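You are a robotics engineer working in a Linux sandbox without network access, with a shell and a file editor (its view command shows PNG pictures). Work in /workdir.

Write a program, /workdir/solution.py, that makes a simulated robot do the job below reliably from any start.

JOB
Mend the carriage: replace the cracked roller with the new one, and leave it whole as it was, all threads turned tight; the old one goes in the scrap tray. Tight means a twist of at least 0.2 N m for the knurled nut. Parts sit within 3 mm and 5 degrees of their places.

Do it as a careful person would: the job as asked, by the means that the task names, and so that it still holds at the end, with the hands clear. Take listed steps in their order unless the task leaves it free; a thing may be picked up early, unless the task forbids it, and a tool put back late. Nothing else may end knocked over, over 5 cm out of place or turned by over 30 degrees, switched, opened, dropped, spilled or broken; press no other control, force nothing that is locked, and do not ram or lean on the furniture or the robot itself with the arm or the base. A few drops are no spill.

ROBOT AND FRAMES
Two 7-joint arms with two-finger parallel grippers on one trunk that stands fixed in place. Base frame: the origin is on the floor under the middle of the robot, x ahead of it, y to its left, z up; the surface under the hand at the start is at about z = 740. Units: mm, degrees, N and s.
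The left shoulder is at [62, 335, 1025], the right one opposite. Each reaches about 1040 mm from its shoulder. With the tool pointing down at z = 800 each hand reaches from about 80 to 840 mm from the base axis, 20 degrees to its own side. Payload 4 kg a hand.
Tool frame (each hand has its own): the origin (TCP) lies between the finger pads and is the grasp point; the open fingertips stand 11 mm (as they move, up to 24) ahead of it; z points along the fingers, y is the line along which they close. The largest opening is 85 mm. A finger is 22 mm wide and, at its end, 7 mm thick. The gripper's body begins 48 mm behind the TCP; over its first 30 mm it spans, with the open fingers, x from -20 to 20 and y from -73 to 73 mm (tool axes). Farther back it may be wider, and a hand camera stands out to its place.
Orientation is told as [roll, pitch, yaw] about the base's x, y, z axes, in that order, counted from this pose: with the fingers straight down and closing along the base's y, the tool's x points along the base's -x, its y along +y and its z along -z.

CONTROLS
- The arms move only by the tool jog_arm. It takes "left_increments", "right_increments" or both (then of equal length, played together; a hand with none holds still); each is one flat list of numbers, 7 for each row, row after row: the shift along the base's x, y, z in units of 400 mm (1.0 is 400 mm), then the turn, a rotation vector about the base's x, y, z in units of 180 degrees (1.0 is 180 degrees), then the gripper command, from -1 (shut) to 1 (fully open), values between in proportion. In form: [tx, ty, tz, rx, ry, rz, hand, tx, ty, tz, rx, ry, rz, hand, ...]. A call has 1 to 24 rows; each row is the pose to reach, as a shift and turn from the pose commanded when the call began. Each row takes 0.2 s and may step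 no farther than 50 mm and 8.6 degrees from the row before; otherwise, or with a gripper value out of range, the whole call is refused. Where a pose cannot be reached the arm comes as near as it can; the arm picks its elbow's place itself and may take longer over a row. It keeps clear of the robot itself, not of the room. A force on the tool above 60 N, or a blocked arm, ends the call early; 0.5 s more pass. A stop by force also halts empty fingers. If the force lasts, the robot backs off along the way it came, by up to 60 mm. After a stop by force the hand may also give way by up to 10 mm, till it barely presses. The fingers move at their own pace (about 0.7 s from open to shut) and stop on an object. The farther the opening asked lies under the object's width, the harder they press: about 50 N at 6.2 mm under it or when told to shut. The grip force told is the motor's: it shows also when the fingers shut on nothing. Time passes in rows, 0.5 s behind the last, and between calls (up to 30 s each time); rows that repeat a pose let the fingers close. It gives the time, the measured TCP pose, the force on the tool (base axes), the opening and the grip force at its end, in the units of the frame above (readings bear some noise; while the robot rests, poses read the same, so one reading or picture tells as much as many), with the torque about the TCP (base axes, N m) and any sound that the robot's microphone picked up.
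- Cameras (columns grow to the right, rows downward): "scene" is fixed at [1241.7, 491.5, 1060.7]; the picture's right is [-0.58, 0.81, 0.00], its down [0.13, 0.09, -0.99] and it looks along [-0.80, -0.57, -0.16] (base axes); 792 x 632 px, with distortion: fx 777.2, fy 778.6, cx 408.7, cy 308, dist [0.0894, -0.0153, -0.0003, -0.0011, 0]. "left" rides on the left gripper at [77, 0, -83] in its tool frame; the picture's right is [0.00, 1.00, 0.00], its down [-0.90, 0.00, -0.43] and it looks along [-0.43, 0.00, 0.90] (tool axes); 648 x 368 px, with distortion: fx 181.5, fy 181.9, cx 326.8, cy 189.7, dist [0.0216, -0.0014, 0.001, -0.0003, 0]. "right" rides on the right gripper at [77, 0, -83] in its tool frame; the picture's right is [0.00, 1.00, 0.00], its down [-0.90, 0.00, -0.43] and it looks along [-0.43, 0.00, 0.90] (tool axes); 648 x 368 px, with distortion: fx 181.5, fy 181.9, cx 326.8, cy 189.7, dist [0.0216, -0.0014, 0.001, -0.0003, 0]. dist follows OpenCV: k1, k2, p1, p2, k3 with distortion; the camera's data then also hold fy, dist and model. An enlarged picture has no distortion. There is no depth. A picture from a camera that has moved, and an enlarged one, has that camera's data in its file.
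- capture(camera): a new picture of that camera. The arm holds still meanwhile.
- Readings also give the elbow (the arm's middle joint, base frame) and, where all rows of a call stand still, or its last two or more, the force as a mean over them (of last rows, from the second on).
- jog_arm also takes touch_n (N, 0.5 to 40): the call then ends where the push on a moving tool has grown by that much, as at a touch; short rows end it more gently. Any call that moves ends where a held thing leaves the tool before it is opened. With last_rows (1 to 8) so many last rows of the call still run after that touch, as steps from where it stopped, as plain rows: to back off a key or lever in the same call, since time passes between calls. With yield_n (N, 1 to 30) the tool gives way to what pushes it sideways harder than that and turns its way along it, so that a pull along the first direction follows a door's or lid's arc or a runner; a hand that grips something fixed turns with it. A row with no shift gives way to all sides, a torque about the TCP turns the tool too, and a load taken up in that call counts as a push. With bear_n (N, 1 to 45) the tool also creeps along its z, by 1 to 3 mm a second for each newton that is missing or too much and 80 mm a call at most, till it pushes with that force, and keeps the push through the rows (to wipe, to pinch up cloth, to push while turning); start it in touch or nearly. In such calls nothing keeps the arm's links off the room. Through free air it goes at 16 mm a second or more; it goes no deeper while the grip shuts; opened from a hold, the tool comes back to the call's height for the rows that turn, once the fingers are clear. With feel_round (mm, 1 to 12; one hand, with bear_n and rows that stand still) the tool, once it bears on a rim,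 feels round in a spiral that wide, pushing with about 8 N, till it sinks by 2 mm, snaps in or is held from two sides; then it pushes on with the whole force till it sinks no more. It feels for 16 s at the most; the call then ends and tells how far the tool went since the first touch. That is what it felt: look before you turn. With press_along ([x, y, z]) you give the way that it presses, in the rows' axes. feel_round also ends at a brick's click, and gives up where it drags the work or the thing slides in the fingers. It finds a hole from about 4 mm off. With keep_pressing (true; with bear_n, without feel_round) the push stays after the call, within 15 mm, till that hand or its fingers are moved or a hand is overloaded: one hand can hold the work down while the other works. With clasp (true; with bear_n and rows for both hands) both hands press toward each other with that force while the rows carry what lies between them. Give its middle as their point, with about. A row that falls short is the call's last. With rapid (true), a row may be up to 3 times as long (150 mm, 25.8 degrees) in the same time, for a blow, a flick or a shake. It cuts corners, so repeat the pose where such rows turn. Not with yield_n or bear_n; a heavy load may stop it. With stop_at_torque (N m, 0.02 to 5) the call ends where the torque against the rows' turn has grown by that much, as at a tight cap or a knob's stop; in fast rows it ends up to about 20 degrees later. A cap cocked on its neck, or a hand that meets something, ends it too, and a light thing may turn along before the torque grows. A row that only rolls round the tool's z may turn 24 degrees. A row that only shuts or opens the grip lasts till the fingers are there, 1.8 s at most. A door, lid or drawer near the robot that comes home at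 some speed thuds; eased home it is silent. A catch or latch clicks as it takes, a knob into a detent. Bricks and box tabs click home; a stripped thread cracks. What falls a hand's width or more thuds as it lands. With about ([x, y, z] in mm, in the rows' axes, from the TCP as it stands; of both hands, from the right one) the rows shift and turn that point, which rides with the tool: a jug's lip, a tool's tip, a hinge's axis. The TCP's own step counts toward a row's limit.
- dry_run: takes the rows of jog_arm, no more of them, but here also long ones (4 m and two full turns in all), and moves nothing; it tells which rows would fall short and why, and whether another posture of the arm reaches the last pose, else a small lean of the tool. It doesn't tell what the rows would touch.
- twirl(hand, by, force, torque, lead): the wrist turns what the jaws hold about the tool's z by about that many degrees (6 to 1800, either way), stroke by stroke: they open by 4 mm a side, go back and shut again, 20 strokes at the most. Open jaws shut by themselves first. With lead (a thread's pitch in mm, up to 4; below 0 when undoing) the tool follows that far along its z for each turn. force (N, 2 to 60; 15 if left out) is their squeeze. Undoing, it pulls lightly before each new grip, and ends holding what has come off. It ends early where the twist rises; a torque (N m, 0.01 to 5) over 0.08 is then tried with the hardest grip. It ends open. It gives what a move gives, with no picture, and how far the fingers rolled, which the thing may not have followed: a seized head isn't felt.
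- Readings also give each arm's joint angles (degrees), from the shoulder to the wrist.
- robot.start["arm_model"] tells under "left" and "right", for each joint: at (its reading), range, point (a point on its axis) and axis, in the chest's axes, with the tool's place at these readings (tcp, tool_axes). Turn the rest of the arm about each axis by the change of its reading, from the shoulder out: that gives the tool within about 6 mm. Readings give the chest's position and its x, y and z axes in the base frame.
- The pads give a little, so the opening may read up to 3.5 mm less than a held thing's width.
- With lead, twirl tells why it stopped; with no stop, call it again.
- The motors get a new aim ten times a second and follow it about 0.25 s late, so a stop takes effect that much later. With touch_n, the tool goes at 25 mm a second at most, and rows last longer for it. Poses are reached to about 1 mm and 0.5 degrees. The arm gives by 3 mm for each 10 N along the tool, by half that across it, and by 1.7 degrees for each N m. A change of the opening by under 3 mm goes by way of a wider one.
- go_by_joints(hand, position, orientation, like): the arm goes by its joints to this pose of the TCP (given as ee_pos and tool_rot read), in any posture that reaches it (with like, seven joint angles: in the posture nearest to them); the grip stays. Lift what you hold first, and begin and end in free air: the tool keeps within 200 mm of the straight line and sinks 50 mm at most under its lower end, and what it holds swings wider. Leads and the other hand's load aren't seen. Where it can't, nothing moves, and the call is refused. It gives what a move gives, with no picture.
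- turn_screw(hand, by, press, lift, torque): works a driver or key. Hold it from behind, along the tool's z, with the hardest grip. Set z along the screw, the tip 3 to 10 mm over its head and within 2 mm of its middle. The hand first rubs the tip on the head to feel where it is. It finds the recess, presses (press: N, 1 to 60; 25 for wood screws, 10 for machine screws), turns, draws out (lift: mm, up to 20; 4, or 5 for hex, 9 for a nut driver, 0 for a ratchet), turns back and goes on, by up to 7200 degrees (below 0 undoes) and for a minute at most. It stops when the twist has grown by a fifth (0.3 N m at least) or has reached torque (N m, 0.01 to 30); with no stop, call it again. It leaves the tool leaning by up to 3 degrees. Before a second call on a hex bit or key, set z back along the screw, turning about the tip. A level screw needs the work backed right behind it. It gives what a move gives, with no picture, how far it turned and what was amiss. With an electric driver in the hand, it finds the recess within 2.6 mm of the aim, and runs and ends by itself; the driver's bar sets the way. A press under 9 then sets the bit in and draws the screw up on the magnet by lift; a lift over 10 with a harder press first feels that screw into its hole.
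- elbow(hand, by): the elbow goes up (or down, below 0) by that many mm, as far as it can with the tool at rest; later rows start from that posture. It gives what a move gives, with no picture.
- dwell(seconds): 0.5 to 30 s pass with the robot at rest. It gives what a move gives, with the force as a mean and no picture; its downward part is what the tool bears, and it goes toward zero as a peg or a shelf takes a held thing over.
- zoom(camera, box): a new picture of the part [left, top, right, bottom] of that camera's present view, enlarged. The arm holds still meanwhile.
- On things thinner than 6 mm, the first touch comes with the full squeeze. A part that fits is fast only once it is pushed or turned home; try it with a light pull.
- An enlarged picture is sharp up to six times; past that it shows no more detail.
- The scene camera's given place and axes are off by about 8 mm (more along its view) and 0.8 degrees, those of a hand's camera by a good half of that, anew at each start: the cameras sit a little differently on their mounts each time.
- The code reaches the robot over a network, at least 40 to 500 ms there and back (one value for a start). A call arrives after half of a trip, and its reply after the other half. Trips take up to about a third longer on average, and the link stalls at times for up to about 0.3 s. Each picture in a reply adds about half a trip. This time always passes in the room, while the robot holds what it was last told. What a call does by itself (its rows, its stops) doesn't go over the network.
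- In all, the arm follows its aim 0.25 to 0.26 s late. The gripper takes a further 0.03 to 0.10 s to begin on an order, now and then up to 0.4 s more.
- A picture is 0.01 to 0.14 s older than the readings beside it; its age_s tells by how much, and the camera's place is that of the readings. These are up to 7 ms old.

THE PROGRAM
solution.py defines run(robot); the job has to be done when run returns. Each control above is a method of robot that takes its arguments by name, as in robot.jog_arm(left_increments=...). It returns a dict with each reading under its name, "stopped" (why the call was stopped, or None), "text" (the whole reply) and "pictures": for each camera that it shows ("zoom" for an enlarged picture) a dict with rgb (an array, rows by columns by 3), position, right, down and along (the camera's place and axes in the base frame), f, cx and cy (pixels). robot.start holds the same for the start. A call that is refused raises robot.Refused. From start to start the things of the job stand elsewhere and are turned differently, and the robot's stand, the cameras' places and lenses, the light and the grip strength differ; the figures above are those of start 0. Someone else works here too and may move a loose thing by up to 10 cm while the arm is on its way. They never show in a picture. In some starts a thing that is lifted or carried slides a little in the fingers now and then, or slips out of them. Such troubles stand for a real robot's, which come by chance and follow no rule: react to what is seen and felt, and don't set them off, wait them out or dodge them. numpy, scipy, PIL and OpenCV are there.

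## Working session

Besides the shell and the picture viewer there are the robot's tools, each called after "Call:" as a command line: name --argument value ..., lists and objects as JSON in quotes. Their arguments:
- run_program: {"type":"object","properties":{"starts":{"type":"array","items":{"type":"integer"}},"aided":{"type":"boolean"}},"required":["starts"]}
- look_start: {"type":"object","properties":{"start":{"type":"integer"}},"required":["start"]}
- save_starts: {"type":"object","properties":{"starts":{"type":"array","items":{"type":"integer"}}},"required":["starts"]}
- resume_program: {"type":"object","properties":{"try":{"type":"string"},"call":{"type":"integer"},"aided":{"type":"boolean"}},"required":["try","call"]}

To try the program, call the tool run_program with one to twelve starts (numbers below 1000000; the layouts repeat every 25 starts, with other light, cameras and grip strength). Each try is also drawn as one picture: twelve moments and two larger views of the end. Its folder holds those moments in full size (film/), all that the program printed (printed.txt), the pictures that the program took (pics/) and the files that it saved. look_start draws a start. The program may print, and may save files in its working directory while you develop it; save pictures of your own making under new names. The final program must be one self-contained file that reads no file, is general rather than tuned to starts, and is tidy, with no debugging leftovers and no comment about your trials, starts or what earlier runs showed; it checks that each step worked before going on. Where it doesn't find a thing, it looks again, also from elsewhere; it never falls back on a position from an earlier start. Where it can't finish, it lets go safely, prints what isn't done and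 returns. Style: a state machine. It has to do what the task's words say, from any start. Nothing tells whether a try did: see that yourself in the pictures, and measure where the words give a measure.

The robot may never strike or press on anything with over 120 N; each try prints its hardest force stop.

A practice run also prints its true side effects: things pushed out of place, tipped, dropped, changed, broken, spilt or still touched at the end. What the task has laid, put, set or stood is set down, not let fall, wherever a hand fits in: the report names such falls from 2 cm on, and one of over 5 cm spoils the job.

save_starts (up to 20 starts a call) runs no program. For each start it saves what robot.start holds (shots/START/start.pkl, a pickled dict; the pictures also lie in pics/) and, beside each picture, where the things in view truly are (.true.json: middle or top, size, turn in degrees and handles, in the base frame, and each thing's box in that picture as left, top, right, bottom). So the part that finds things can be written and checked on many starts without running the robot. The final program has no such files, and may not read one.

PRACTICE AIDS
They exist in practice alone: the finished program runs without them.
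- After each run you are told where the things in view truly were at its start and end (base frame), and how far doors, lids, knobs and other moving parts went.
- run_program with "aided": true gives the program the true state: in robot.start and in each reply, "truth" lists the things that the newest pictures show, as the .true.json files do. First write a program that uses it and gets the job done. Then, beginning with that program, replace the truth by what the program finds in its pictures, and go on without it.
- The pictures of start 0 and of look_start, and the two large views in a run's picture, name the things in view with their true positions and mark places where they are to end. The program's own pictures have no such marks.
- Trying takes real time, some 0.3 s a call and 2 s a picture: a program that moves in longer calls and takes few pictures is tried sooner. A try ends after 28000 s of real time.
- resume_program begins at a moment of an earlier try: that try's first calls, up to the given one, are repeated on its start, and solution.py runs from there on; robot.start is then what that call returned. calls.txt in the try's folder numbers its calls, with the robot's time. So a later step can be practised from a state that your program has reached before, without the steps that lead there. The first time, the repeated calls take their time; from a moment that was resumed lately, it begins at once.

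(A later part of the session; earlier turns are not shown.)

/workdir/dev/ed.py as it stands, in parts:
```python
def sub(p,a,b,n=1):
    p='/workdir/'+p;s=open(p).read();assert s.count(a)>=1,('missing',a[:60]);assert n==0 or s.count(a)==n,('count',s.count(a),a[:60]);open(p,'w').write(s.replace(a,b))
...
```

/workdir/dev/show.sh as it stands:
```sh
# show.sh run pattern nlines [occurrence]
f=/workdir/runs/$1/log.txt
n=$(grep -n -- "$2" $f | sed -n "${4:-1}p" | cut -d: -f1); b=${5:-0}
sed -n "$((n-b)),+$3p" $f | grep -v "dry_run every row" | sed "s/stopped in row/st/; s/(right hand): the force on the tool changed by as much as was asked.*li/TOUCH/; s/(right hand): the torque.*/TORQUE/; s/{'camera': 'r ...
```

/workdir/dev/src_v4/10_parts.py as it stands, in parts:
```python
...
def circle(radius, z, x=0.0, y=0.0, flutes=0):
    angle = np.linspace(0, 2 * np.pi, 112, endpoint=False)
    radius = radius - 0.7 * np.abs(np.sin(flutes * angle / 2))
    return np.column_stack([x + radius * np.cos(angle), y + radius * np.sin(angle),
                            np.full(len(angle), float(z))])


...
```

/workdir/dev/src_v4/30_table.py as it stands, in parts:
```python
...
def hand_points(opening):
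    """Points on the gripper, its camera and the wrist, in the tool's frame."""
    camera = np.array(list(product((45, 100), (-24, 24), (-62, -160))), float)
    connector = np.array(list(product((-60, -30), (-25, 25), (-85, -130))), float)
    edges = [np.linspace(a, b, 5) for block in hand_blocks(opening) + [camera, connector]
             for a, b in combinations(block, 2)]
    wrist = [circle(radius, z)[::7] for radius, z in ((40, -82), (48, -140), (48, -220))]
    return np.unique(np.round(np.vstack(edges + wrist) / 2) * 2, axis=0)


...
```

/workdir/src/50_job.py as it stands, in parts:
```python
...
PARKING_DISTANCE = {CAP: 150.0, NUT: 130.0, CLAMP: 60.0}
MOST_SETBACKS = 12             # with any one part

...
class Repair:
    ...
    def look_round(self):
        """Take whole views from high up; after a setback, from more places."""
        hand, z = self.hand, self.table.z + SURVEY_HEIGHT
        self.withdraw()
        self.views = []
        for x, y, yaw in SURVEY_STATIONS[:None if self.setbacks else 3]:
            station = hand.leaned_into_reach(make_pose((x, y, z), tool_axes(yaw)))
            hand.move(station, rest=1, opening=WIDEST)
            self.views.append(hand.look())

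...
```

```bash
cd /workdir && W=250 sh dev/show.sh 023_start160 "leant" 22 1 10; echo; grep -E "ANY|FIT|STATE|PRINT|LAND" runs/023_start177/log.txt | sed -n 8,50p | cut -c1-170
```

```text
STATE choose knurled nut ASTRAY TABLE
STATE grasp knurled nut ASTRAY TABLE
 #395 elbow {'hand': 'right', 'by': 200} t 861.2 [428.6 112.3 916.1] [0.1 -0.1 -29.9] F [-0.1 0.1 1.2] w 85.3 0.0 ['right hand out of reach, approached as far as the arm can: row 1']
 #396 t 864.1 [468.4 85.2 915.1] [8.3 36.2 -46. ] F [0.3 0. -0.1] w 38.5 0.1 
 #397 t 867.8 [493.8 69. 809.4] [0.5 58.1 -59.7] F [-0.3 0.1 -0.5] w 38.5 0.1 
 #398 zoom 84
 FIT knurled nut [484.9 84. 752.6] yaw 30.1 lean 90.0 moved [0.3 0.1 0. ] q 0.91 col 0.88 err [-0.1 0. -0.4] 30.0 90
 #399 {'touch_n': 10} t 870.4 [493.9 69.4 793.4] [0.4 58.1 -59.8] F [-0.3 0.2 0.4] w 38.5 0.1 
 #400 t 871.6 [492.6 70.4 792.9] [-0.1 58. -59.8] F [0.4 0.3 -1.4] w 38.5 0.1 
 #401 {'touch_n': 6} t 874.0 [493.2 71.2 766.6] [0.3 58. -59.5] F [-0.4 0.3 -0.1] w 38.5 0.0 ['the right wrist leant on something, up to 7 N']
 #402 t 875.1 [492.7 71.1 766.9] [0.1 58.1 -59.6] F [0.1 1.6 2.3] w 26.0 30.9 ['the right wrist leant on something, up to 8 N']
 #403 zoom 85
 FIT knurled nut [484.7 84.4 752.3] yaw 30.4 lean 89.9 moved [0.3 -0. -0. ] q 0.95 col 0.93 err [-0.3 0.4 -0.7] 30.0 90
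STATE lift knurled nut HAND TABLE
 #404 {'touch_n': 25} t 877.0 [492.8 70.6 778.7] [-0.2 57.9 -59.8] F [0.1 0.4 -0.2] w 26.0 31.1 HELD [0.4 -0.4 -0.5] tilt 90 ['the right wrist leant on something, up to 5 N']
STATE choose knurled nut HAND TABLE
STATE park knurled nut HAND TABLE
 #406 t 882.0 [472.8 94.2 803.3] [0.1 -31.7 -60.5] F [0.1 -0.3 -0.2] w 26.0 30.5 HELD [0.7 -0.6 -0. ] tilt 0 
 #407 {'touch_n': 4} t 885.7 [473.1 94.2 765.9] [0.1 -31.7 -60.5] F [0.2 0.3 -0.2] w 26.0 31.1 HELD [0.2 -0. -0.2] tilt 0 ["st 15 TOUCH"]
 #408 t 886.8 [473.4 94.7 765.7] [0.1 -31.7 -60.5] F [-1.1 0.1 0.9] w 37.9 0.0 
 #409 t 889.2 [473.3 95.2 811. ] [0.1 -31.7 -60.5] F [-0.1 -0.3 0.7] w 37.9 0.1 

    FIT thread cap [644.  -54.5 850.9] yaw 0.0 lean 0.0 moved [ 4.1 -0.2 -1.1] q 1.02 col 0.96 err [-3.   2.5 -1.1] -180.0 0
    FIT thread cap [589.4 -56.2 850.6] yaw 0.0 lean 0.0 moved [ 0.5 -0.2 -1.4] q 1.00 col 0.95 err [-3.6  0.8 -1.4] -180.0 0
    FIT thread cap [644.  -55.8 850. ] yaw 0.0 lean 0.0 moved [ 2.  -0.4 -2. ] q 1.00 col 0.94 err [-3.   1.2 -2. ] -180.0 0
    FIT thread cap [594.  -52.8 851.3] yaw 0.0 lean 0.0 moved [-0.4 -0.9 -0.7] q 1.00 col 0.95 err [ 1.   4.2 -0.7] -180.0 0
    FIT thread cap [647.7 -52.3 851.4] yaw 0.0 lean 0.0 moved [ 0.1 -0.8 -0.6] q 1.00 col 0.96 err [ 0.7  4.7 -0.6] -180.0 0
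    FIT thread cap [594.  -53.4 851.3] yaw 0.0 lean 0.0 moved [-0.8 -0.8 -0.7] q 0.98 col 0.96 err [ 1.   3.6 -0.7] -180.0 0
    FIT thread cap [647.4 -53.2 850.8] yaw 0.0 lean 0.0 moved [-0.6 -1.1 -1.2] q 1.00 col 0.96 err [ 0.4  3.8 -1.2] -180.0 0
    FIT thread cap [596.5 -56.6 851. ] yaw 0.0 lean 0.0 moved [-0.5 -0.1 -1. ] q 1.00 col 0.94 err [ 3.5  0.4 -1. ] -180.0 0
    FIT thread cap [650.8 -56.2 850.9] yaw 0.0 lean 0.0 moved [ 0.1  0.  -1.1] q 1.00 col 0.93 err [ 3.8  0.8 -1.1] -180.0 0
    FIT thread cap [592.5 -60.3 850.5] yaw 0.0 lean 0.0 moved [-0.2  1.2 -1.5] q 1.00 col 0.95 err [-0.5 -3.3 -1.5] -180.0 0
    FIT thread cap [646.2 -60.3 851.4] yaw 0.0 lean 0.0 moved [ 0.4  0.7 -0.6] q 1.00 col 0.95 err [-0.8 -3.3 -0.6] -180.0 0
    FIT thread cap [596.2 -57.3 849.8] yaw 0.0 lean 0.0 moved [-2.3  0.2 -2.2] q 1.00 col 0.93 err [ 3.2 -0.3 -2.2] -180.0 0
    FIT thread cap [650.4 -56.8 849.1] yaw 0.0 lean 0.0 moved [-1.1  0.2 -2.9] q 1.00 col 0.94 err [ 3.4  0.2 -2.9] -180.0 0
STATE inventory thread cap SEAT TABLE
    ANY4 scrap tray [440.8  35.2 755.2] yaw 2.7 lean 0.1 moved [-3.2  3.2  0.3] q 0.97 col 0.95 err [-0.2  0.2 11.2] -177.0 None
    ANY4 new roller [758.4  66.5 747.4] yaw 0.0 lean 0.9 moved [ 2.4 -1.5  0.4] q 0.95 col 1.00 err [-0.6  0.5  0.4] -43.0 0
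STATE choose thread cap SEAT TABLE
STATE grasp thread cap SEAT TABLE
    FIT thread cap [592.7 -56.5 852.2] yaw 0.0 lean 0.2 moved [-0.8 -0.2 -0. ] q 1.03 col 0.99 err [-0.3  0.5  0.2] 180.0 0
STATE lift thread cap HAND TABLE
STATE choose thread cap HAND TABLE
STATE park thread cap HAND TABLE
    FIT thread cap [450.2 -54.8 748. ] yaw 10.0 lean 0.0 moved [0.2 1.2 0. ] q 1.00 col 0.96 err [ 0.2  0.2 -0. ] -171.0 0
STATE choose thread cap TABLE TABLE
STATE grasp thread cap SEAT TABLE
    FIT thread cap [646.7 -56.8 852.2] yaw -0.1 lean 0.2 moved [-0.8 -0.3  0. ] q 1.01 col 0.99 err [-0.3  0.2  0.2] 180.0 0
STATE lift thread cap HAND TABLE
STATE choose thread cap HAND TABLE
STATE park thread cap HAND TABLE
PRINT park: injected
STATE recover thread cap HAND TABLE
STATE choose thread cap UNKNOWN TABLE
STATE search thread cap UNKNOWN TABLE
LAND thread cap [-190.   312.6    8. ] tilt 0
STATE inventory thread cap UNKNOWN TABLE
    ANY3 thread cap [ 836.9 -321.5  742.7] yaw -66.3 lean 86.2 moved [16.8 -3.8 -5.3] q 0.36 col 0.00 err [ 386.9 -266.5   -5.3] -171.0 0
    ANY4 thread cap [693.6 -99.1 745.8] yaw 2.2 lean 16.9 moved [-12.7   1.8  -2.2] q 0.15 col 0.00 err [243.6 -44.1  -2.2] -171.0 0
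PRINT inventory: the thread cap is not in view
STATE recover thread cap UNKNOWN TABLE
STATE choose thread cap UNKNOWN TABLE
STATE search thread cap UNKNOWN TABLE
STATE inventory thread cap UNKNOWN TABLE
    ANY3 thread cap [ 819.5 -285.   750.1] yaw -157.3 lean 84.3 moved [ 9.2 13.   2.1] q 0.17 col 0.00 err [ 369.5 -230.     2.1] -171.0 0
```

```bash
cd /workdir && n=$(grep -n "26.6 114.9" runs/023_start158/log.txt | head -1 | cut -d: -f1); m=$(grep -n "^LOST" runs/023_start158/log.txt | head -1 | cut -d: -f1); sed -n "$n,${m}p" runs/023_start158/log.txt | grep -E "ANY|FIT|STATE (grasp|park|search|drag)|PRINT|HELD|touch_n': [46]" | sed "s/stopped in row.*//; s/  */ /g" | cut -c1-170
```

```text
 ANY4 knurled nut [647.2 58.1 747.5] yaw 4.1 lean 179.1 moved [ 3.2 -1.9 -0.5] q 0.96 col 0.94 err [ 0.2 0.1 -0.5] -53.0 180
STATE grasp knurled nut ASTRAY TABLE
 FIT knurled nut [647.4 58.2 748. ] yaw 4.9 lean 180.0 moved [0.2 0.1 0. ] q 0.95 col 0.94 err [0.4 0.2 0. ] -53.0 180
 #374 jog_a {'touch_n': 6} t 836.9 [646.6 58.6 766.3] [ -0.2 0.2 -20.2] F [-0.7 0.6 0.1] w 37.9 0.1 
 FIT knurled nut [646.6 59.2 748. ] yaw 14.4 lean 179.9 moved [-1. 0.4 0. ] q 0.90 col 0.95 err [0.6 0.2 0. ] -53.0 180
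 #377 jog_a {'touch_n': 25} t 841.0 [647.2 59.7 781.8] [ -0.1 0.1 -20.2] F [-0.5 -0.3 -0.5] w 25.1 48.2 HELD [ 0.5 -0.1 0.4] tilt 180 
STATE park knurled nut HAND TABLE
 #391 jog_a t 849.0 [458.5 106. 809.6] [ 0. 0.1 -29.5] F [ 0.2 0.5 -0.2] w 18.8 0.1 HELD [-77.4 7.7 42.1] tilt 180 ['
PRINT park: 
 #392 jog_a t 850.4 [458.9 105.6 810.2] [ 0. 0.1 -29.6] F [ 0.8 -0.5 0.7] w 18.8 0.1 HELD [-76.8 8. 42.7] tilt 180 
STATE search knurled nut UNKNOWN TABLE
 ANY4 knurled nut [529.4 74.8 747.1] yaw -4.0 lean 179.4 moved [ 1.4 -1.2 -0.9] q 0.97 col 0.94 err [ 0.4 -0.2 -0.9] -56.0 180
STATE grasp knurled nut ASTRAY TABLE
 FIT knurled nut [529.4 75.1 748. ] yaw -4.6 lean 180.0 moved [-0. 0.3 0. ] q 0.92 col 0.94 err [0.4 0.1 0. ] -56.0 180
 #428 jog_a {'touch_n': 6} t 924.7 [529.4 74. 767.7] [ 0.1 -0.2 -29.8] F [-0.3 0.4 -0.7] w 38.1 0.1 
 FIT knurled nut [529.7 75.4 748. ] yaw 8.1 lean 179.8 moved [ 0.1 -0. -0. ] q 0.88 col 0.95 err [0.7 0.4 0. ] -56.0 180
 #431 jog_a {'touch_n': 25} t 928.8 [529.9 74.7 782.8] [ 0.2 -0.2 -29.8] F [ 0.6 -0.5 -1.4] w 25.6 48.6 HELD [-0.1 0.2 0. ] tilt 180 
STATE park knurled nut HAND TABLE
 #445 jog_a t 936.4 [445.9 107.7 809.5] [ 0.2 -0.2 -29.8] F [-0.1 0.3 -1. ] w 25.6 48.5 HELD [-0.1 0.2 -0.3] tilt 180 
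 #446 jog_a {'touch_n': 4} t 940.5 [446.2 107.4 768.8] [ 0.2 -0.2 -29.8] F [-0.7 -0.7 0.1] w 25.6 48.3 HELD [0.4 0.3 0. ] tilt 180 ["
 ANY4 knurled nut [446.1 107.2 747.5] yaw -2.1 lean 179.8 moved [ 0.1 -0.8 -0.6] q 0.98 col 0.94 err [ 0.1 -0.8 -0.5] -57.0 180
STATE grasp knurled nut ASTRAY TABLE
 FIT knurled nut [446.6 107.2 748. ] yaw -10.1 lean 180.0 moved [0.5 0. 0. ] q 0.99 col 0.83 err [ 0.6 -0.8 0. ] -57.0 180
 #468 jog_a {'touch_n': 6} t 991.6 [434.3 117.2 762.2] [ 0.3 58. 142.4] F [-0.3 -0.3 0. ] w 38.3 0.0 
 FIT knurled nut [447.1 108.2 748.7] yaw -5.9 lean 179.8 moved [-0.4 1.2 -0. ] q 0.92 col 0.84 err [1.1 0.2 0.7] -56.0 180
 #471 jog_a {'touch_n': 25} t 995.6 [434.5 117. 778.2] [ 0.3 57.9 142.4] F [-0.8 0. -0.4] w 25.8 48.5 HELD [-0.8 0. 0.2] tilt 180 
STATE park knurled nut HAND TABLE
 #476 jog_a t 1001.6 [458.4 101.3 806.9] [ -0.1 -31.9 150.1] F [-0.7 0.3 -1. ] w 25.8 49.0 HELD [-0.1 -0.5 0.1] tilt 90 
 #477 jog_a {'touch_n': 4} t 1005.5 [458.8 101.8 768.4] [ -0.1 -31.9 150.2] F [-1.3 -0.2 -0.3] w 25.8 48.0 HELD [0. 0.1 0.5] tilt 90 ["
 ANY4 knurled nut [445.1 106.3 752.8] yaw -121.0 lean 90.1 moved [-0.9 -1.7 0.2] q 0.86 col 0.93 err [ 0.1 -0.7 -0.2] -120.0 90
STATE grasp knurled nut ASTRAY TABLE
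 FIT knurled nut [436.1 103.9 752.6] yaw -121.0 lean 90.0 moved [-9. -2.4 0. ] q 0.00 col 0.00 err [-96.9 13.9 -0.4] 87.0 90
PRINT grasp: the knurled nut is not where it was
STATE search knurled nut UNKNOWN TABLE
 ANY4 knurled nut [533.2 89.9 752.5] yaw -93.1 lean 89.7 moved [ 1.2 -2.1 4.5] q 0.85 col 0.86 err [ 0.2 -0.1 -0.5] 87.0 90
STATE grasp knurled nut ASTRAY TABLE
 FIT knurled nut [533.8 89.8 752.6] yaw -93.1 lean 90.0 moved [ 0.6 -0.1 0. ] q 0.88 col 0.95 err [ 0.8 -0.2 -0.4] 87.0 90
 #532 jog_a {'touch_n': 6} t 1126.7 [533.8 89.9 766.2] [ 0.2 0. -3.1] F [-0.2 -0.4 0.5] w 38.0 0.0 
 FIT knurled nut [533.7 89.7 752.9] yaw -93.1 lean 90.0 moved [ 0. -0.4 -0. ] q 0.91 col 0.91 err [ 0.7 -0.3 -0.1] 87.0 90
 #535 jog_a {'touch_n': 25} t 1130.9 [533.3 89.8 782.5] [ 0.2 0. -3.1] F [ 0.1 -0.3 -0.3] w 26.2 0.2 HELD [ 0.3 0.1 15.6] tilt 90 
 #536 jog_a t 1132.3 [534.1 91.4 785.8] [ 0.4 -0.1 -3. ] F [-1.2 0.4 4.8] w 16.4 2.3 HELD [ 1.2 0.3 18.9] tilt 90 
PRINT lift: the knurled nut has left the fingers
 #537 jog_a t 1133.7 [534.1 91.3 785.8] [ 0.4 -0.1 -3.1] F [-0.2 -0.3 4.6] w 16.4 1.7 HELD [ 1.2 0.4 18.9] tilt 90 
STATE search knurled nut UNKNOWN TABLE
 ANY4 knurled nut [533.3 89.7 752.6] yaw -93.1 lean 89.9 moved [ 1.3 -2.3 4.5] q 0.86 col 0.87 err [ 0.3 -0.3 -0.4] 87.0 90
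```

```bash
cd /workdir && cat > /tmp/e.py <<'EOF'
exec(open('dev/ed.py').read())
T='src/30_table.py';J='src/50_job.py'
sub(T,'''    wrist = [circle(radius, z)[::7] for radius, z in ((40, -82), (48, -140), (48, -220))]''','''    wrist = [circle(42 if z > -130 else 48, z)[::3] for z in range(-84, -300, -8)]''')
sub(J,'''MOST_SETBACKS = 12 ''','''MOST_SETBACKS = 16 ''')
sub(J,'''        """Take whole views from high up; after a setback, from more places."""''','''        """Take whole views of the table from high up."""''')
sub(J,'''SURVEY_STATIONS[:None if self.setbacks else 3]:''','''SURVEY_STATIONS:''')
EOF
python3 /tmp/e.py; sh dev/build.sh; python3 dev/names.py; timeout 500 python3 dev/t1.py | tail -20; cat dev/x_begin.py
```

```text
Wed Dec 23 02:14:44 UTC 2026
unused globals ['run']
unknown attrs ['Refused', 'dry_run', 'elbow', 'fun', 'integers', 'jog_arm', 'start', 'value', 'x', 'zoom']
unused methods [] unread attrs set()
long lines []
0 [0, 0, 0, 0, 0, 0, 0, 0, 18] zmax [157, 157, 157, 157, 157, 161, 108, 107, 70] len [334, 331, 288, 319, 368, 208, 300, 393, 529] 4s
1 [0, 0, 0, 0, 0, 0, 4, 0, 26] zmax [157, 157, 157, 157, 157, 161, 108, 107, 80] len [331, 328, 352, 424, 436, 220, 365, 389, 486] 3s
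2 [0, 0, 0, 0, 0, 0, 0, 0, 18] zmax [157, 157, 157, 157, 157, 161, 108, 107, 69] len [355, 341, 402, 395, 454, 210, 320, 378, 435] 3s
3 [0, 0, 0, 0, 0, 0, 0, 0, 0] zmax [157, 157, 157, 157, 157, 161, 108, 107, 113] len [331, 342, 331, 400, 418, 211, 410, 484, 352] 3s
4 [0, 0, 0, 0, 0, 0, 0, 0, 0] zmax [157, 157, 157, 157, 157, 161, 108, 107, 113] len [331, 331, 311, 324, 361, 211, 310, 472, 401] 4s
5 [0, 0, 0, 0, 0, 0, 0, 0, 0] zmax [157, 157, 157, 157, 157, 161, 108, 107, 113] len [376, 336, 336, 439, 489, 296, 188, 429, 253] 4s
6 [0, 0, 0, 0, 0, 0, 0, 0, 18] zmax [157, 157, 157, 157, 157, 161, 108, 107, 70] len [331, 331, 311, 371, 389, 208, 321, 506, 354] 3s
7 [0, 0, 0, 0, 0, 0, 0, 0, 0] zmax [157, 157, 157, 157, 157, 161, 108, 107, 113] len [331, 323, 311, 309, 370, 223, 291, 569, 386] 4s
8 [0, 0, 0, 0, 0, 0, 0, 0, 0] zmax [157, 157, 157, 157, 157, 161, 108, 107, 113] len [331, 333, 338, 329, 346, 212, 427, 642, 447] 3s
9 [0, 0, 0, 0, 0, 0, 4, 0, 42] zmax [157, 157, 157, 157, 157, 161, 108, 107, 69] len [331, 343, 311, 393, 362, 222, 419, 490, 528] 3s
10 [0, 0, 0, 0, 0, 0, 0, 0, 0] zmax [157, 157, 157, 157, 157, 161, 108, 107, 113] len [331, 331, 311, 306, 302, 220, 288, 447, 615] 4s
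11 [0, 0, 0, 0, 0, 0, 0, 0, 26] zmax [157, 157, 157, 157, 157, 161, 108, 107, 70] len [331, 331, 342, 325, 387, 210, 304, 413, 565] 3s


class _Begin(Repair):
    def choose(self):
        r = self.parts[-1]; m = transform(r.pose, ROLLER.middle); t = _near(ROLLER, m)
        print('yaw %.2f' % bearing(self.carriage[:3, 0]), 'roller err', m - t['centre'], self.hand.reading('joint angles'))
        return State.END
    def may_try_again(self):
        return Repair.may_try_again(self) and sum(self.setbacks.values()) < 3
_ls = least_squares
def least_squares(*a, **k):
    f = _ls(*a, **k); _log('CAL', f.x, 'n', len(f.fun) - 7, 'p80 %.2f max %.2f' % (np.percentile(abs(f.fun[7:]), 80), abs(f.fun[7:]).max())); return f
_CLS[0] = _Begin
```

Call:
run_program --starts '[200,201,202,203,204,205,206,207,208,209,210,211]' --aided true

```text
start 200: the program ran to its end; ended at 1246 s after 611 calls; force stops 0; side effects: none; picture: runs/024_start200/film.png
truly, at the start (base frame, mm): roller middle [822.0, -137.0, 747.0], turned -26.0 degrees; brass collar middle [668.0, -80.0, 789.0], turned 180.0 degrees; roller middle [572.0, -80.0, 775.0], turned -180.0 degrees; brass collar middle [572.0, -80.0, 789.0], turned 180.0 degrees; roller middle [668.0, -134.0, 775.0], turned -180.0 degrees; brass collar middle [668.0, -134.0, 789.0], turned 180.0 degrees; roller middle [572.0, -134.0, 775.0], turned -180.0 degrees; brass collar middle [572.0, -134.0, 789.0], turned 180.0 degrees; carriage cover middle [620.0, -107.0, 804.0], turned -180.0 degrees; belt clamp middle [620.0, -107.0, 817.0], turned -180.0 degrees; knurled nut middle [647.0, -107.0, 830.0], turned -180.0 degrees; thread cap middle [647.0, -107.0, 852.0], turned -180.0 degrees; knurled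 nut middle [593.0, -107.0, 830.0], turned 180.0 degrees; thread cap middle [593.0, -107.0, 852.0], turned -180.0 degrees; cracked roller middle [668.0, -80.0, 775.0], turned -180.0 degrees; scrap tray top [432.0, 37.0, 744.0], turned -86.0 degrees
truly, at the end (base frame, mm): roller middle [668.0, -80.0, 775.0], turned 121.0 degrees; brass collar middle [668.0, -80.0, 789.0], turned 170.0 degrees; roller middle [572.0, -80.0, 775.0], turned -180.0 degrees; brass collar middle [572.0, -80.0, 789.0], turned 180.0 degrees; roller middle [668.0, -134.0, 775.0], turned -180.0 degrees; roller middle [572.0, -134.0, 775.0], turned -180.0 degrees; brass collar middle [572.0, -134.0, 789.0], turned 180.0 degrees; carriage cover middle [621.0, -107.0, 804.0], turned 180.0 degrees; belt clamp middle [621.0, -107.0, 817.0], turned 180.0 degrees; knurled nut middle [647.0, -107.0, 830.0], turned 49.0 degrees; thread cap middle [647.0, -107.0, 852.0], turned 179.0 degrees; knurled nut middle [593.0, -107.0, 830.0], turned 16.0 degrees; thread cap middle [593.0, -107.0, 852.0], turned -179.0 degrees; cracked roller middle [431.0, 36.0, 751.0], turned 134.0 degrees; scrap tray top [432.0, 38.0, 744.0], turned -86.0 degrees; scrap tray middle [432.0, 38.0, 755.0], turned -86.0 degrees
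grasp: the new roller is not where it was
The carriage is mended; the cracked roller is in the scrap tray.

start 201: the program ran to its end; ended at 1267 s after 612 calls; force stops 0; side effects: none; picture: runs/024_start201/film.png
truly, at the start (base frame, mm): roller middle [846.0, -64.0, 747.0], turned 114.0 degrees; brass collar middle [718.0, -80.0, 789.0], turned -180.0 degrees; roller middle [622.0, -80.0, 775.0], turned -180.0 degrees; brass collar middle [622.0, -80.0, 789.0], turned -180.0 degrees; roller middle [718.0, -134.0, 775.0], turned -180.0 degrees; brass collar middle [718.0, -134.0, 789.0], turned -180.0 degrees; roller middle [622.0, -134.0, 775.0], turned -180.0 degrees; brass collar middle [622.0, -134.0, 789.0], turned -180.0 degrees; carriage cover middle [670.0, -107.0, 804.0], turned -180.0 degrees; belt clamp middle [670.0, -107.0, 817.0], turned -180.0 degrees; knurled nut middle [697.0, -107.0, 830.0], turned -180.0 degrees; thread cap middle [697.0, -107.0, 852.0], turned -180.0 degrees; knurled nut middle [643.0, -107.0, 830.0], turned -180.0 degrees; thread cap middle [643.0, -107.0, 852.0], turned -180.0 degrees; cracked roller middle [718.0, -80.0, 775.0], turned -180.0 degrees; scrap tray top [480.0, 4.0, 744.0], turned 164.0 degrees
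truly, at the end (base frame, mm): roller middle [718.0, -80.0, 775.0], turned 29.0 degrees; brass collar middle [718.0, -79.0, 789.0], turned -170.0 degrees; roller middle [622.0, -80.0, 775.0], turned -180.0 degrees; brass collar middle [622.0, -80.0, 789.0], turned -180.0 degrees; roller middle [718.0, -134.0, 775.0], turned -180.0 degrees; brass collar middle [718.0, -134.0, 789.0], turned -180.0 degrees; roller middle [622.0, -134.0, 775.0], turned -180.0 degrees; brass collar middle [622.0, -134.0, 789.0], turned -180.0 degrees; carriage cover middle [671.0, -106.0, 804.0], turned 180.0 degrees; belt clamp middle [669.0, -107.0, 817.0], turned 180.0 degrees; knurled nut middle [697.0, -107.0, 830.0], turned 41.0 degrees; thread cap middle [697.0, -107.0, 852.0], turned -150.0 degrees; knurled nut middle [643.0, -107.0, 830.0], turned 101.0 degrees; thread cap middle [643.0, -107.0, 852.0], turned -169.0 degrees; cracked roller middle [480.0, 4.0, 751.0], turned -156.0 degrees; scrap tray top [481.0, 4.0, 744.0], turned 164.0 degrees
grasp: the new roller is not where it was
The carriage is mended; the cracked roller is in the scrap tray.

start 202: the program ran to its end; ended at 1412 s after 594 calls; force stops 0; side effects: none; picture: runs/024_start202/film.png
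truly, at the start (base frame, mm): roller middle [759.0, 66.0, 747.0], turned -43.0 degrees; brass collar middle [668.0, -30.0, 789.0], turned -180.0 degrees; roller middle [572.0, -30.0, 775.0], turned -180.0 degrees; brass collar middle [572.0, -30.0, 789.0], turned -180.0 degrees; roller middle [668.0, -84.0, 775.0], turned -180.0 degrees; brass collar middle [668.0, -84.0, 789.0], turned -180.0 degrees; roller middle [572.0, -84.0, 775.0], turned -180.0 degrees; carriage cover middle [620.0, -57.0, 804.0], turned -180.0 degrees; belt clamp middle [620.0, -57.0, 817.0], turned -180.0 degrees; knurled nut middle [647.0, -57.0, 830.0], turned -180.0 degrees; thread cap middle [647.0, -57.0, 852.0], turned -180.0 degrees; knurled nut middle [593.0, -57.0, 830.0], turned -180.0 degrees; thread cap middle [593.0, -57.0, 852.0], turned -180.0 degrees; cracked roller middle [668.0, -30.0, 775.0], turned -180.0 degrees; scrap tray top [441.0, 35.0, 744.0], turned -177.0 degrees; leaflet middle [558.0, -330.0, 873.0], turned -173.0 degrees
truly, at the end (base frame, mm): roller middle [668.0, -29.0, 775.0], turned 127.0 degrees; brass collar middle [668.0, -29.0, 789.0], turned 170.0 degrees; roller middle [572.0, -30.0, 775.0], turned -180.0 degrees; brass collar middle [572.0, -30.0, 789.0], turned -180.0 degrees; roller middle [668.0, -84.0, 775.0], turned -180.0 degrees; brass collar middle [668.0, -84.0, 789.0], turned -180.0 degrees; roller middle [572.0, -84.0, 775.0], turned -180.0 degrees; brass collar middle [572.0, -84.0, 789.0], turned -180.0 degrees; carriage cover middle [621.0, -57.0, 804.0], turned 180.0 degrees; belt clamp middle [621.0, -57.0, 817.0], turned -180.0 degrees; knurled nut middle [647.0, -57.0, 830.0], turned 43.0 degrees; thread cap middle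 [647.0, -57.0, 852.0], turned -161.0 degrees; knurled nut middle [593.0, -57.0, 830.0], turned -21.0 degrees; thread cap middle [593.0, -57.0, 852.0], turned 180.0 degrees; cracked roller middle [441.0, 36.0, 751.0], turned -147.0 degrees; scrap tray top [441.0, 35.0, 744.0], turned -177.0 degrees
grasp: the thread cap is not where it was
The carriage is mended; the cracked roller is in the scrap tray.

start 203: the program ran to its end; ended at 1736 s after 912 calls; force stops 0; side effects: none; picture: runs/024_start203/film.png
truly, at the start (base frame, mm): roller middle [600.0, 83.0, 747.0], turned 38.0 degrees; brass collar middle [718.0, -80.0, 789.0], turned -180.0 degrees; roller middle [622.0, -80.0, 775.0], turned -180.0 degrees; brass collar middle [622.0, -80.0, 789.0], turned -180.0 degrees; roller middle [718.0, -134.0, 775.0], turned -180.0 degrees; brass collar middle [718.0, -134.0, 789.0], turned -180.0 degrees; roller middle [622.0, -134.0, 775.0], turned -180.0 degrees; brass collar middle [622.0, -134.0, 789.0], turned -180.0 degrees; carriage cover middle [670.0, -107.0, 804.0], turned -180.0 degrees; belt clamp middle [670.0, -107.0, 817.0], turned -180.0 degrees; knurled nut middle [697.0, -107.0, 830.0], turned -180.0 degrees; thread cap middle [697.0, -107.0, 852.0], turned -180.0 degrees; knurled nut middle [643.0, -107.0, 830.0], turned -180.0 degrees; thread cap middle [643.0, -107.0, 852.0], turned -180.0 degrees; cracked roller middle [718.0, -80.0, 775.0], turned -180.0 degrees; scrap tray top [386.0, 11.0, 744.0], turned -155.0 degrees
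truly, at the end (base frame, mm): roller middle [718.0, -80.0, 775.0], turned 167.0 degrees; brass collar middle [718.0, -79.0, 789.0], turned -170.0 degrees; roller middle [622.0, -80.0, 775.0], turned -180.0 degrees; brass collar middle [622.0, -80.0, 789.0], turned -180.0 degrees; roller middle [718.0, -134.0, 775.0], turned -180.0 degrees; brass collar middle [718.0, -134.0, 789.0], turned -180.0 degrees; roller middle [622.0, -134.0, 775.0], turned -180.0 degrees; brass collar middle [622.0, -134.0, 789.0], turned -180.0 degrees; carriage cover middle [671.0, -107.0, 804.0], turned 180.0 degrees; belt clamp middle [671.0, -106.0, 817.0], turned 180.0 degrees; knurled nut middle [697.0, -107.0, 830.0], turned 22.0 degrees; thread cap middle [697.0, -107.0, 852.0], turned -179.0 degrees; knurled nut middle [643.0, -107.0, 830.0], turned 93.0 degrees; thread cap middle [643.0, -107.0, 852.0], turned -170.0 degrees; cracked roller middle [386.0, 11.0, 751.0], turned -117.0 degrees; scrap tray top [386.0, 11.0, 744.0], turned -155.0 degrees
park: stopped in row 8 (right hand): the held thing left the tool; the commanded pose is now the measured one
offer: stopped in row 15 (right hand): the held thing left the tool; the commanded pose is now the measured on
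The carriage is mended; the cracked roller is in the scrap tray.

start 204: the program ran to its end; ended at 1181 s after 531 calls; force stops 0; side effects: none; picture: runs/024_start204/film.png
truly, at the start (base frame, mm): roller middle [697.0, -228.0, 747.0], turned -79.0 degrees; brass collar middle [668.0, -80.0, 789.0], turned -180.0 degrees; roller middle [572.0, -80.0, 775.0], turned -180.0 degrees; brass collar middle [572.0, -80.0, 789.0], turned -180.0 degrees; roller middle [668.0, -134.0, 775.0], turned -180.0 degrees; roller middle [572.0, -134.0, 775.0], turned -180.0 degrees; brass collar middle [572.0, -134.0, 789.0], turned -180.0 degrees; carriage cover middle [620.0, -107.0, 804.0], turned -180.0 degrees; belt clamp middle [620.0, -107.0, 817.0], turned -180.0 degrees; knurled nut middle [647.0, -107.0, 830.0], turned -180.0 degrees; thread cap middle [647.0, -107.0, 852.0], turned -180.0 degrees; knurled nut middle [593.0, -107.0, 830.0], turned -180.0 degrees; thread cap middle [593.0, -107.0, 852.0], turned -180.0 degrees; cracked roller middle [668.0, -80.0, 775.0], turned -180.0 degrees; scrap tray top [447.0, -190.0, 744.0], turned -154.0 degrees; leaflet middle [535.0, -407.0, 873.0], turned -178.0 degrees
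truly, at the end (base frame, mm): roller middle [668.0, -79.0, 775.0], turned -149.0 degrees; brass collar middle [668.0, -79.0, 789.0], turned -180.0 degrees; roller middle [572.0, -80.0, 775.0], turned -180.0 degrees; brass collar middle [572.0, -80.0, 789.0], turned -180.0 degrees; roller middle [572.0, -134.0, 775.0], turned -180.0 degrees; brass collar middle [572.0, -134.0, 789.0], turned -180.0 degrees; carriage cover middle [621.0, -107.0, 804.0], turned 180.0 degrees; belt clamp middle [621.0, -107.0, 817.0], turned -180.0 degrees; knurled nut middle [647.0, -107.0, 830.0], turned 47.0 degrees; thread cap middle [647.0, -107.0, 852.0], turned 179.0 degrees; knurled nut middle [593.0, -107.0, 830.0], turned 88.0 degrees; thread cap middle [593.0, -107.0, 852.0], turned -180.0 degrees; cracked roller middle [446.0, -189.0, 751.0], turned -115.0 degrees; scrap tray top [447.0, -190.0, 744.0], turned -154.0 degrees; leaflet middle [535.0, -407.0, 873.0], turned -178.0 degrees; scrap tray middle [447.0, -190.0, 755.0], turned -154.0 degrees
The carriage is mended; the cracked roller is in the scrap tray.

start 205: the program ran to its end; ended at 1159 s after 566 calls; force stops 0; side effects: none; picture: runs/024_start205/film.png
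truly, at the start (base frame, mm): roller middle [620.0, 90.0, 747.0], turned -63.0 degrees; brass collar middle [668.0, -30.0, 789.0], turned -180.0 degrees; roller middle [572.0, -30.0, 775.0], turned -180.0 degrees; brass collar middle [572.0, -30.0, 789.0], turned -180.0 degrees; roller middle [668.0, -84.0, 775.0], turned -180.0 degrees; brass collar middle [668.0, -84.0, 789.0], turned -180.0 degrees; roller middle [572.0, -84.0, 775.0], turned -180.0 degrees; brass collar middle [572.0, -84.0, 789.0], turned -180.0 degrees; carriage cover middle [620.0, -57.0, 804.0], turned -180.0 degrees; belt clamp middle [620.0, -57.0, 817.0], turned -180.0 degrees; knurled nut middle [647.0, -57.0, 830.0], turned -180.0 degrees; thread cap middle [647.0, -57.0, 852.0], turned -180.0 degrees; knurled nut middle [593.0, -57.0, 830.0], turned -180.0 degrees; thread cap middle [593.0, -57.0, 852.0], turned -180.0 degrees; cracked roller middle [668.0, -30.0, 775.0], turned -180.0 degrees; scrap tray top [406.0, -47.0, 744.0], turned 166.0 degrees
truly, at the end (base frame, mm): roller middle [668.0, -30.0, 775.0], turned -93.0 degrees; brass collar middle [668.0, -30.0, 789.0], turned 168.0 degrees; roller middle [572.0, -30.0, 775.0], turned -180.0 degrees; brass collar middle [572.0, -30.0, 789.0], turned -180.0 degrees; roller middle [668.0, -84.0, 775.0], turned -180.0 degrees; brass collar middle [668.0, -84.0, 789.0], turned -180.0 degrees; roller middle [572.0, -84.0, 775.0], turned -180.0 degrees; brass collar middle [572.0, -84.0, 789.0], turned -180.0 degrees; carriage cover middle [620.0, -57.0, 804.0], turned 180.0 degrees; belt clamp middle [619.0, -57.0, 817.0], turned -180.0 degrees; knurled nut middle [647.0, -57.0, 830.0], turned 46.0 degrees; thread cap middle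 [647.0, -57.0, 852.0], turned 180.0 degrees; knurled nut middle [593.0, -57.0, 830.0], turned 14.0 degrees; thread cap middle [593.0, -57.0, 852.0], turned -180.0 degrees; cracked roller middle [406.0, -48.0, 751.0], turned -155.0 degrees; scrap tray top [407.0, -47.0, 744.0], turned 166.0 degrees
lift: stopped in row 2 (right hand): the held thing left the tool; the commanded pose is now the measured one
The carriage is mended; the cracked roller is in the scrap tray.

start 206: the program ran to its end; ended at 1250 s after 572 calls; force stops 0; side effects: none; picture: runs/024_start206/film.png
truly, at the start (base frame, mm): roller middle [787.0, 0.0, 747.0], turned -80.0 degrees; brass collar middle [718.0, -130.0, 789.0], turned -180.0 degrees; roller middle [622.0, -130.0, 775.0], turned -180.0 degrees; brass collar middle [622.0, -130.0, 789.0], turned -180.0 degrees; roller middle [718.0, -184.0, 775.0], turned -180.0 degrees; brass collar middle [718.0, -184.0, 789.0], turned -180.0 degrees; roller middle [622.0, -184.0, 775.0], turned -180.0 degrees; brass collar middle [622.0, -184.0, 789.0], turned -180.0 degrees; carriage cover middle [670.0, -157.0, 804.0], turned -180.0 degrees; belt clamp middle [670.0, -157.0, 817.0], turned -180.0 degrees; knurled nut middle [697.0, -157.0, 830.0], turned -180.0 degrees; thread cap middle [697.0, -157.0, 852.0], turned -180.0 degrees; knurled nut middle [643.0, -157.0, 830.0], turned -180.0 degrees; thread cap middle [643.0, -157.0, 852.0], turned -180.0 degrees; cracked roller middle [718.0, -130.0, 775.0], turned -180.0 degrees; scrap tray top [377.0, -158.0, 744.0], turned 170.0 degrees
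truly, at the end (base frame, mm): roller middle [718.0, -130.0, 775.0], turned 89.0 degrees; brass collar middle [718.0, -129.0, 789.0], turned -170.0 degrees; roller middle [622.0, -130.0, 775.0], turned -180.0 degrees; brass collar middle [622.0, -130.0, 789.0], turned -180.0 degrees; roller middle [718.0, -184.0, 775.0], turned -180.0 degrees; brass collar middle [718.0, -184.0, 789.0], turned -180.0 degrees; roller middle [622.0, -184.0, 775.0], turned -180.0 degrees; brass collar middle [622.0, -184.0, 789.0], turned -180.0 degrees; carriage cover middle [671.0, -157.0, 804.0], turned 180.0 degrees; belt clamp middle [671.0, -157.0, 817.0], turned 180.0 degrees; knurled nut middle [697.0, -157.0, 830.0], turned 44.0 degrees; thread cap middle [697.0, -157.0, 852.0], turned -170.0 degrees; knurled nut middle [643.0, -157.0, 830.0], turned 7.0 degrees; thread cap middle [643.0, -157.0, 852.0], turned 179.0 degrees; cracked roller middle [376.0, -158.0, 751.0], turned -150.0 degrees; scrap tray top [377.0, -157.0, 744.0], turned 170.0 degrees
The carriage is mended; the cracked roller is in the scrap tray.

start 207: the program ran to its end; ended at 1235 s after 551 calls; force stops 0; side effects: none; picture: runs/024_start207/film.png
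truly, at the start (base frame, mm): roller middle [486.0, 18.0, 747.0], turned 72.0 degrees; brass collar middle [668.0, -130.0, 789.0], turned -180.0 degrees; roller middle [572.0, -130.0, 775.0], turned -180.0 degrees; brass collar middle [572.0, -130.0, 789.0], turned -180.0 degrees; roller middle [668.0, -184.0, 775.0], turned -180.0 degrees; brass collar middle [668.0, -184.0, 789.0], turned -180.0 degrees; roller middle [572.0, -184.0, 775.0], turned -180.0 degrees; brass collar middle [572.0, -184.0, 789.0], turned -180.0 degrees; carriage cover middle [620.0, -157.0, 804.0], turned -180.0 degrees; belt clamp middle [620.0, -157.0, 817.0], turned -180.0 degrees; knurled nut middle [647.0, -157.0, 830.0], turned -180.0 degrees; thread cap middle [647.0, -157.0, 852.0], turned -180.0 degrees; knurled nut middle [593.0, -157.0, 830.0], turned -180.0 degrees; thread cap middle [593.0, -157.0, 852.0], turned -180.0 degrees; cracked roller middle [668.0, -130.0, 775.0], turned -180.0 degrees; scrap tray top [306.0, -176.0, 744.0], turned 145.0 degrees
truly, at the end (base frame, mm): roller middle [668.0, -129.0, 775.0], turned 62.0 degrees; brass collar middle [668.0, -129.0, 789.0], turned -130.0 degrees; roller middle [572.0, -130.0, 775.0], turned -180.0 degrees; brass collar middle [572.0, -130.0, 789.0], turned -180.0 degrees; roller middle [668.0, -184.0, 775.0], turned -180.0 degrees; brass collar middle [668.0, -184.0, 789.0], turned -180.0 degrees; roller middle [572.0, -184.0, 775.0], turned -180.0 degrees; brass collar middle [572.0, -184.0, 789.0], turned -180.0 degrees; carriage cover middle [621.0, -157.0, 804.0], turned 180.0 degrees; belt clamp middle [621.0, -157.0, 817.0], turned 180.0 degrees; knurled nut middle [647.0, -157.0, 830.0], turned -3.0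 degrees; thread cap middle [647.0, -157.0, 852.0], turned -171.0 degrees; knurled nut middle [593.0, -157.0, 830.0], turned -2.0 degrees; thread cap middle [593.0, -157.0, 852.0], turned -179.0 degrees; cracked roller middle [306.0, -176.0, 751.0], turned -175.0 degrees; scrap tray top [306.0, -176.0, 744.0], turned 145.0 degrees
grasp: the brass collar is not where it was
The carriage is mended; the cracked roller is in the scrap tray.

start 208: the program ran to its end; ended at 1065 s after 524 calls; force stops 0; side effects: none; picture: runs/024_start208/film.png
truly, at the start (base frame, mm): roller middle [656.0, -126.0, 747.0], turned 43.0 degrees; brass collar middle [668.0, -30.0, 789.0], turned -180.0 degrees; roller middle [572.0, -30.0, 775.0], turned -180.0 degrees; brass collar middle [572.0, -30.0, 789.0], turned -180.0 degrees; roller middle [668.0, -84.0, 775.0], turned -180.0 degrees; brass collar middle [668.0, -84.0, 789.0], turned -180.0 degrees; roller middle [572.0, -84.0, 775.0], turned -180.0 degrees; brass collar middle [572.0, -84.0, 789.0], turned -180.0 degrees; carriage cover middle [620.0, -57.0, 804.0], turned -180.0 degrees; belt clamp middle [620.0, -57.0, 817.0], turned -180.0 degrees; knurled nut middle [647.0, -57.0, 830.0], turned -180.0 degrees; thread cap middle [647.0, -57.0, 852.0], turned -180.0 degrees; knurled nut middle [593.0, -57.0, 830.0], turned -180.0 degrees; thread cap middle [593.0, -57.0, 852.0], turned -180.0 degrees; cracked roller middle [668.0, -30.0, 775.0], turned -180.0 degrees; scrap tray top [277.0, -108.0, 744.0], turned -178.0 degrees
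truly, at the end (base frame, mm): roller middle [668.0, -30.0, 775.0], turned 3.0 degrees; brass collar middle [668.0, -30.0, 789.0], turned -179.0 degrees; roller middle [572.0, -30.0, 775.0], turned -180.0 degrees; brass collar middle [572.0, -30.0, 789.0], turned -180.0 degrees; roller middle [668.0, -84.0, 775.0], turned -180.0 degrees; brass collar middle [668.0, -84.0, 789.0], turned -180.0 degrees; roller middle [572.0, -84.0, 775.0], turned -180.0 degrees; carriage cover middle [620.0, -57.0, 804.0], turned -180.0 degrees; belt clamp middle [620.0, -57.0, 817.0], turned -180.0 degrees; knurled nut middle [647.0, -57.0, 830.0], turned 32.0 degrees; thread cap middle [647.0, -57.0, 852.0], turned 179.0 degrees; knurled nut middle [593.0, -57.0, 830.0], turned 91.0 degrees; thread cap middle [593.0, -57.0, 852.0], turned 171.0 degrees; cracked roller middle [277.0, -108.0, 751.0], turned -138.0 degrees; scrap tray top [277.0, -107.0, 744.0], turned -178.0 degrees; scrap tray middle [277.0, -107.0, 755.0], turned -178.0 degrees
The carriage is mended; the cracked roller is in the scrap tray.

start 209: the program ran to its end; ended at 1156 s after 551 calls; force stops 0; side effects: none; picture: runs/024_start209/film.png
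truly, at the start (base frame, mm): roller middle [906.0, 62.0, 747.0], turned 30.0 degrees; brass collar middle [718.0, -80.0, 789.0], turned -180.0 degrees; roller middle [622.0, -80.0, 775.0], turned -180.0 degrees; brass collar middle [622.0, -80.0, 789.0], turned -180.0 degrees; roller middle [718.0, -134.0, 775.0], turned -180.0 degrees; brass collar middle [718.0, -134.0, 789.0], turned -180.0 degrees; roller middle [622.0, -134.0, 775.0], turned -180.0 degrees; brass collar middle [622.0, -134.0, 789.0], turned -180.0 degrees; carriage cover middle [670.0, -107.0, 804.0], turned -180.0 degrees; belt clamp middle [670.0, -107.0, 817.0], turned -180.0 degrees; knurled nut middle [697.0, -107.0, 830.0], turned -180.0 degrees; thread cap middle [697.0, -107.0, 852.0], turned -180.0 degrees; knurled nut middle [643.0, -107.0, 830.0], turned -180.0 degrees; thread cap middle [643.0, -107.0, 852.0], turned -180.0 degrees; cracked roller middle [718.0, -80.0, 775.0], turned -180.0 degrees; scrap tray top [421.0, -155.0, 744.0], turned 172.0 degrees
truly, at the end (base frame, mm): roller middle [719.0, -80.0, 775.0], turned -100.0 degrees; brass collar middle [718.0, -80.0, 789.0], turned 169.0 degrees; roller middle [622.0, -80.0, 775.0], turned -180.0 degrees; brass collar middle [622.0, -80.0, 789.0], turned -180.0 degrees; roller middle [718.0, -134.0, 775.0], turned -180.0 degrees; brass collar middle [718.0, -134.0, 789.0], turned -180.0 degrees; roller middle [622.0, -134.0, 775.0], turned -180.0 degrees; carriage cover middle [670.0, -107.0, 804.0], turned -180.0 degrees; belt clamp middle [670.0, -106.0, 817.0], turned 179.0 degrees; knurled nut middle [697.0, -107.0, 830.0], turned 43.0 degrees; thread cap middle [697.0, -107.0, 852.0], turned 170.0 degrees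; knurled nut middle [643.0, -107.0, 830.0], turned 18.0 degrees; thread cap middle [643.0, -107.0, 852.0], turned 179.0 degrees; cracked roller middle [421.0, -155.0, 751.0], turned -149.0 degrees; scrap tray top [421.0, -154.0, 744.0], turned 172.0 degrees; scrap tray middle [421.0, -154.0, 755.0], turned 172.0 degrees
The carriage is mended; the cracked roller is in the scrap tray.

start 210: the program ran to its end; ended at 1098 s after 545 calls; force stops 0; side effects: none; picture: runs/024_start210/film.png
truly, at the start (base frame, mm): roller middle [552.0, -173.0, 747.0], turned -80.0 degrees; brass collar middle [668.0, -80.0, 789.0], turned -180.0 degrees; roller middle [572.0, -80.0, 775.0], turned -180.0 degrees; brass collar middle [572.0, -80.0, 789.0], turned -180.0 degrees; roller middle [668.0, -134.0, 775.0], turned -180.0 degrees; brass collar middle [668.0, -134.0, 789.0], turned -180.0 degrees; roller middle [572.0, -134.0, 775.0], turned -180.0 degrees; brass collar middle [572.0, -134.0, 789.0], turned -180.0 degrees; carriage cover middle [620.0, -107.0, 804.0], turned -180.0 degrees; belt clamp middle [620.0, -107.0, 817.0], turned -180.0 degrees; knurled nut middle [647.0, -107.0, 830.0], turned -180.0 degrees; thread cap middle [647.0, -107.0, 852.0], turned -180.0 degrees; knurled nut middle [593.0, -107.0, 830.0], turned -180.0 degrees; thread cap middle [593.0, -107.0, 852.0], turned -180.0 degrees; cracked roller middle [668.0, -80.0, 775.0], turned -180.0 degrees; scrap tray top [427.0, -150.0, 744.0], turned -158.0 degrees
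truly, at the end (base frame, mm): roller middle [668.0, -80.0, 775.0], turned -120.0 degrees; brass collar middle [668.0, -80.0, 789.0], turned 179.0 degrees; roller middle [572.0, -80.0, 775.0], turned -180.0 degrees; brass collar middle [572.0, -80.0, 789.0], turned -180.0 degrees; roller middle [668.0, -134.0, 775.0], turned -180.0 degrees; brass collar middle [668.0, -134.0, 789.0], turned -180.0 degrees; roller middle [572.0, -134.0, 775.0], turned -180.0 degrees; brass collar middle [572.0, -134.0, 789.0], turned -180.0 degrees; carriage cover middle [620.0, -106.0, 804.0], turned 180.0 degrees; belt clamp middle [620.0, -106.0, 817.0], turned 180.0 degrees; knurled nut middle [647.0, -107.0, 830.0], turned 50.0 degrees; thread cap middle [647.0, -107.0, 852.0], turned -171.0 degrees; knurled nut middle [593.0, -107.0, 830.0], turned 14.0 degrees; thread cap middle [593.0, -107.0, 852.0], turned 180.0 degrees; cracked roller middle [427.0, -151.0, 751.0], turned -119.0 degrees; scrap tray top [428.0, -150.0, 744.0], turned -158.0 degrees
The carriage is mended; the cracked roller is in the scrap tray.

start 211: the program ran to its end; ended at 1122 s after 564 calls; force stops 0; side effects: none; picture: runs/024_start211/film.png
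truly, at the start (base frame, mm): roller middle [845.0, -100.0, 747.0], turned 158.0 degrees; brass collar middle [668.0, -80.0, 789.0], turned -180.0 degrees; roller middle [572.0, -80.0, 775.0], turned -180.0 degrees; brass collar middle [572.0, -80.0, 789.0], turned -180.0 degrees; roller middle [668.0, -134.0, 775.0], turned -180.0 degrees; brass collar middle [668.0, -134.0, 789.0], turned -180.0 degrees; roller middle [572.0, -134.0, 775.0], turned -180.0 degrees; brass collar middle [572.0, -134.0, 789.0], turned -180.0 degrees; carriage cover middle [620.0, -107.0, 804.0], turned -180.0 degrees; belt clamp middle [620.0, -107.0, 817.0], turned -180.0 degrees; knurled nut middle [647.0, -107.0, 830.0], turned -180.0 degrees; thread cap middle [647.0, -107.0, 852.0], turned -180.0 degrees; knurled nut middle [593.0, -107.0, 830.0], turned -180.0 degrees; thread cap middle [593.0, -107.0, 852.0], turned -180.0 degrees; cracked roller middle [668.0, -80.0, 775.0], turned -180.0 degrees; scrap tray top [405.0, -11.0, 744.0], turned -159.0 degrees
truly, at the end (base frame, mm): roller middle [668.0, -80.0, 775.0], turned -33.0 degrees; brass collar middle [668.0, -79.0, 789.0], turned -170.0 degrees; roller middle [572.0, -80.0, 775.0], turned -180.0 degrees; brass collar middle [572.0, -80.0, 789.0], turned -180.0 degrees; roller middle [668.0, -134.0, 775.0], turned -180.0 degrees; brass collar middle [668.0, -134.0, 789.0], turned -180.0 degrees; roller middle [572.0, -134.0, 775.0], turned -180.0 degrees; brass collar middle [572.0, -134.0, 789.0], turned -180.0 degrees; carriage cover middle [620.0, -106.0, 804.0], turned 180.0 degrees; belt clamp middle [620.0, -106.0, 817.0], turned -180.0 degrees; knurled nut middle [647.0, -107.0, 830.0], turned 46.0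 degrees; thread cap middle [647.0, -107.0, 852.0], turned -179.0 degrees; knurled nut middle [593.0, -107.0, 830.0], turned 96.0 degrees; thread cap middle [593.0, -107.0, 852.0], turned 180.0 degrees; cracked roller middle [404.0, -10.0, 751.0], turned -120.0 degrees; scrap tray top [405.0, -11.0, 744.0], turned -159.0 degrees
The carriage is mended; the cracked roller is in the scrap tray.
```

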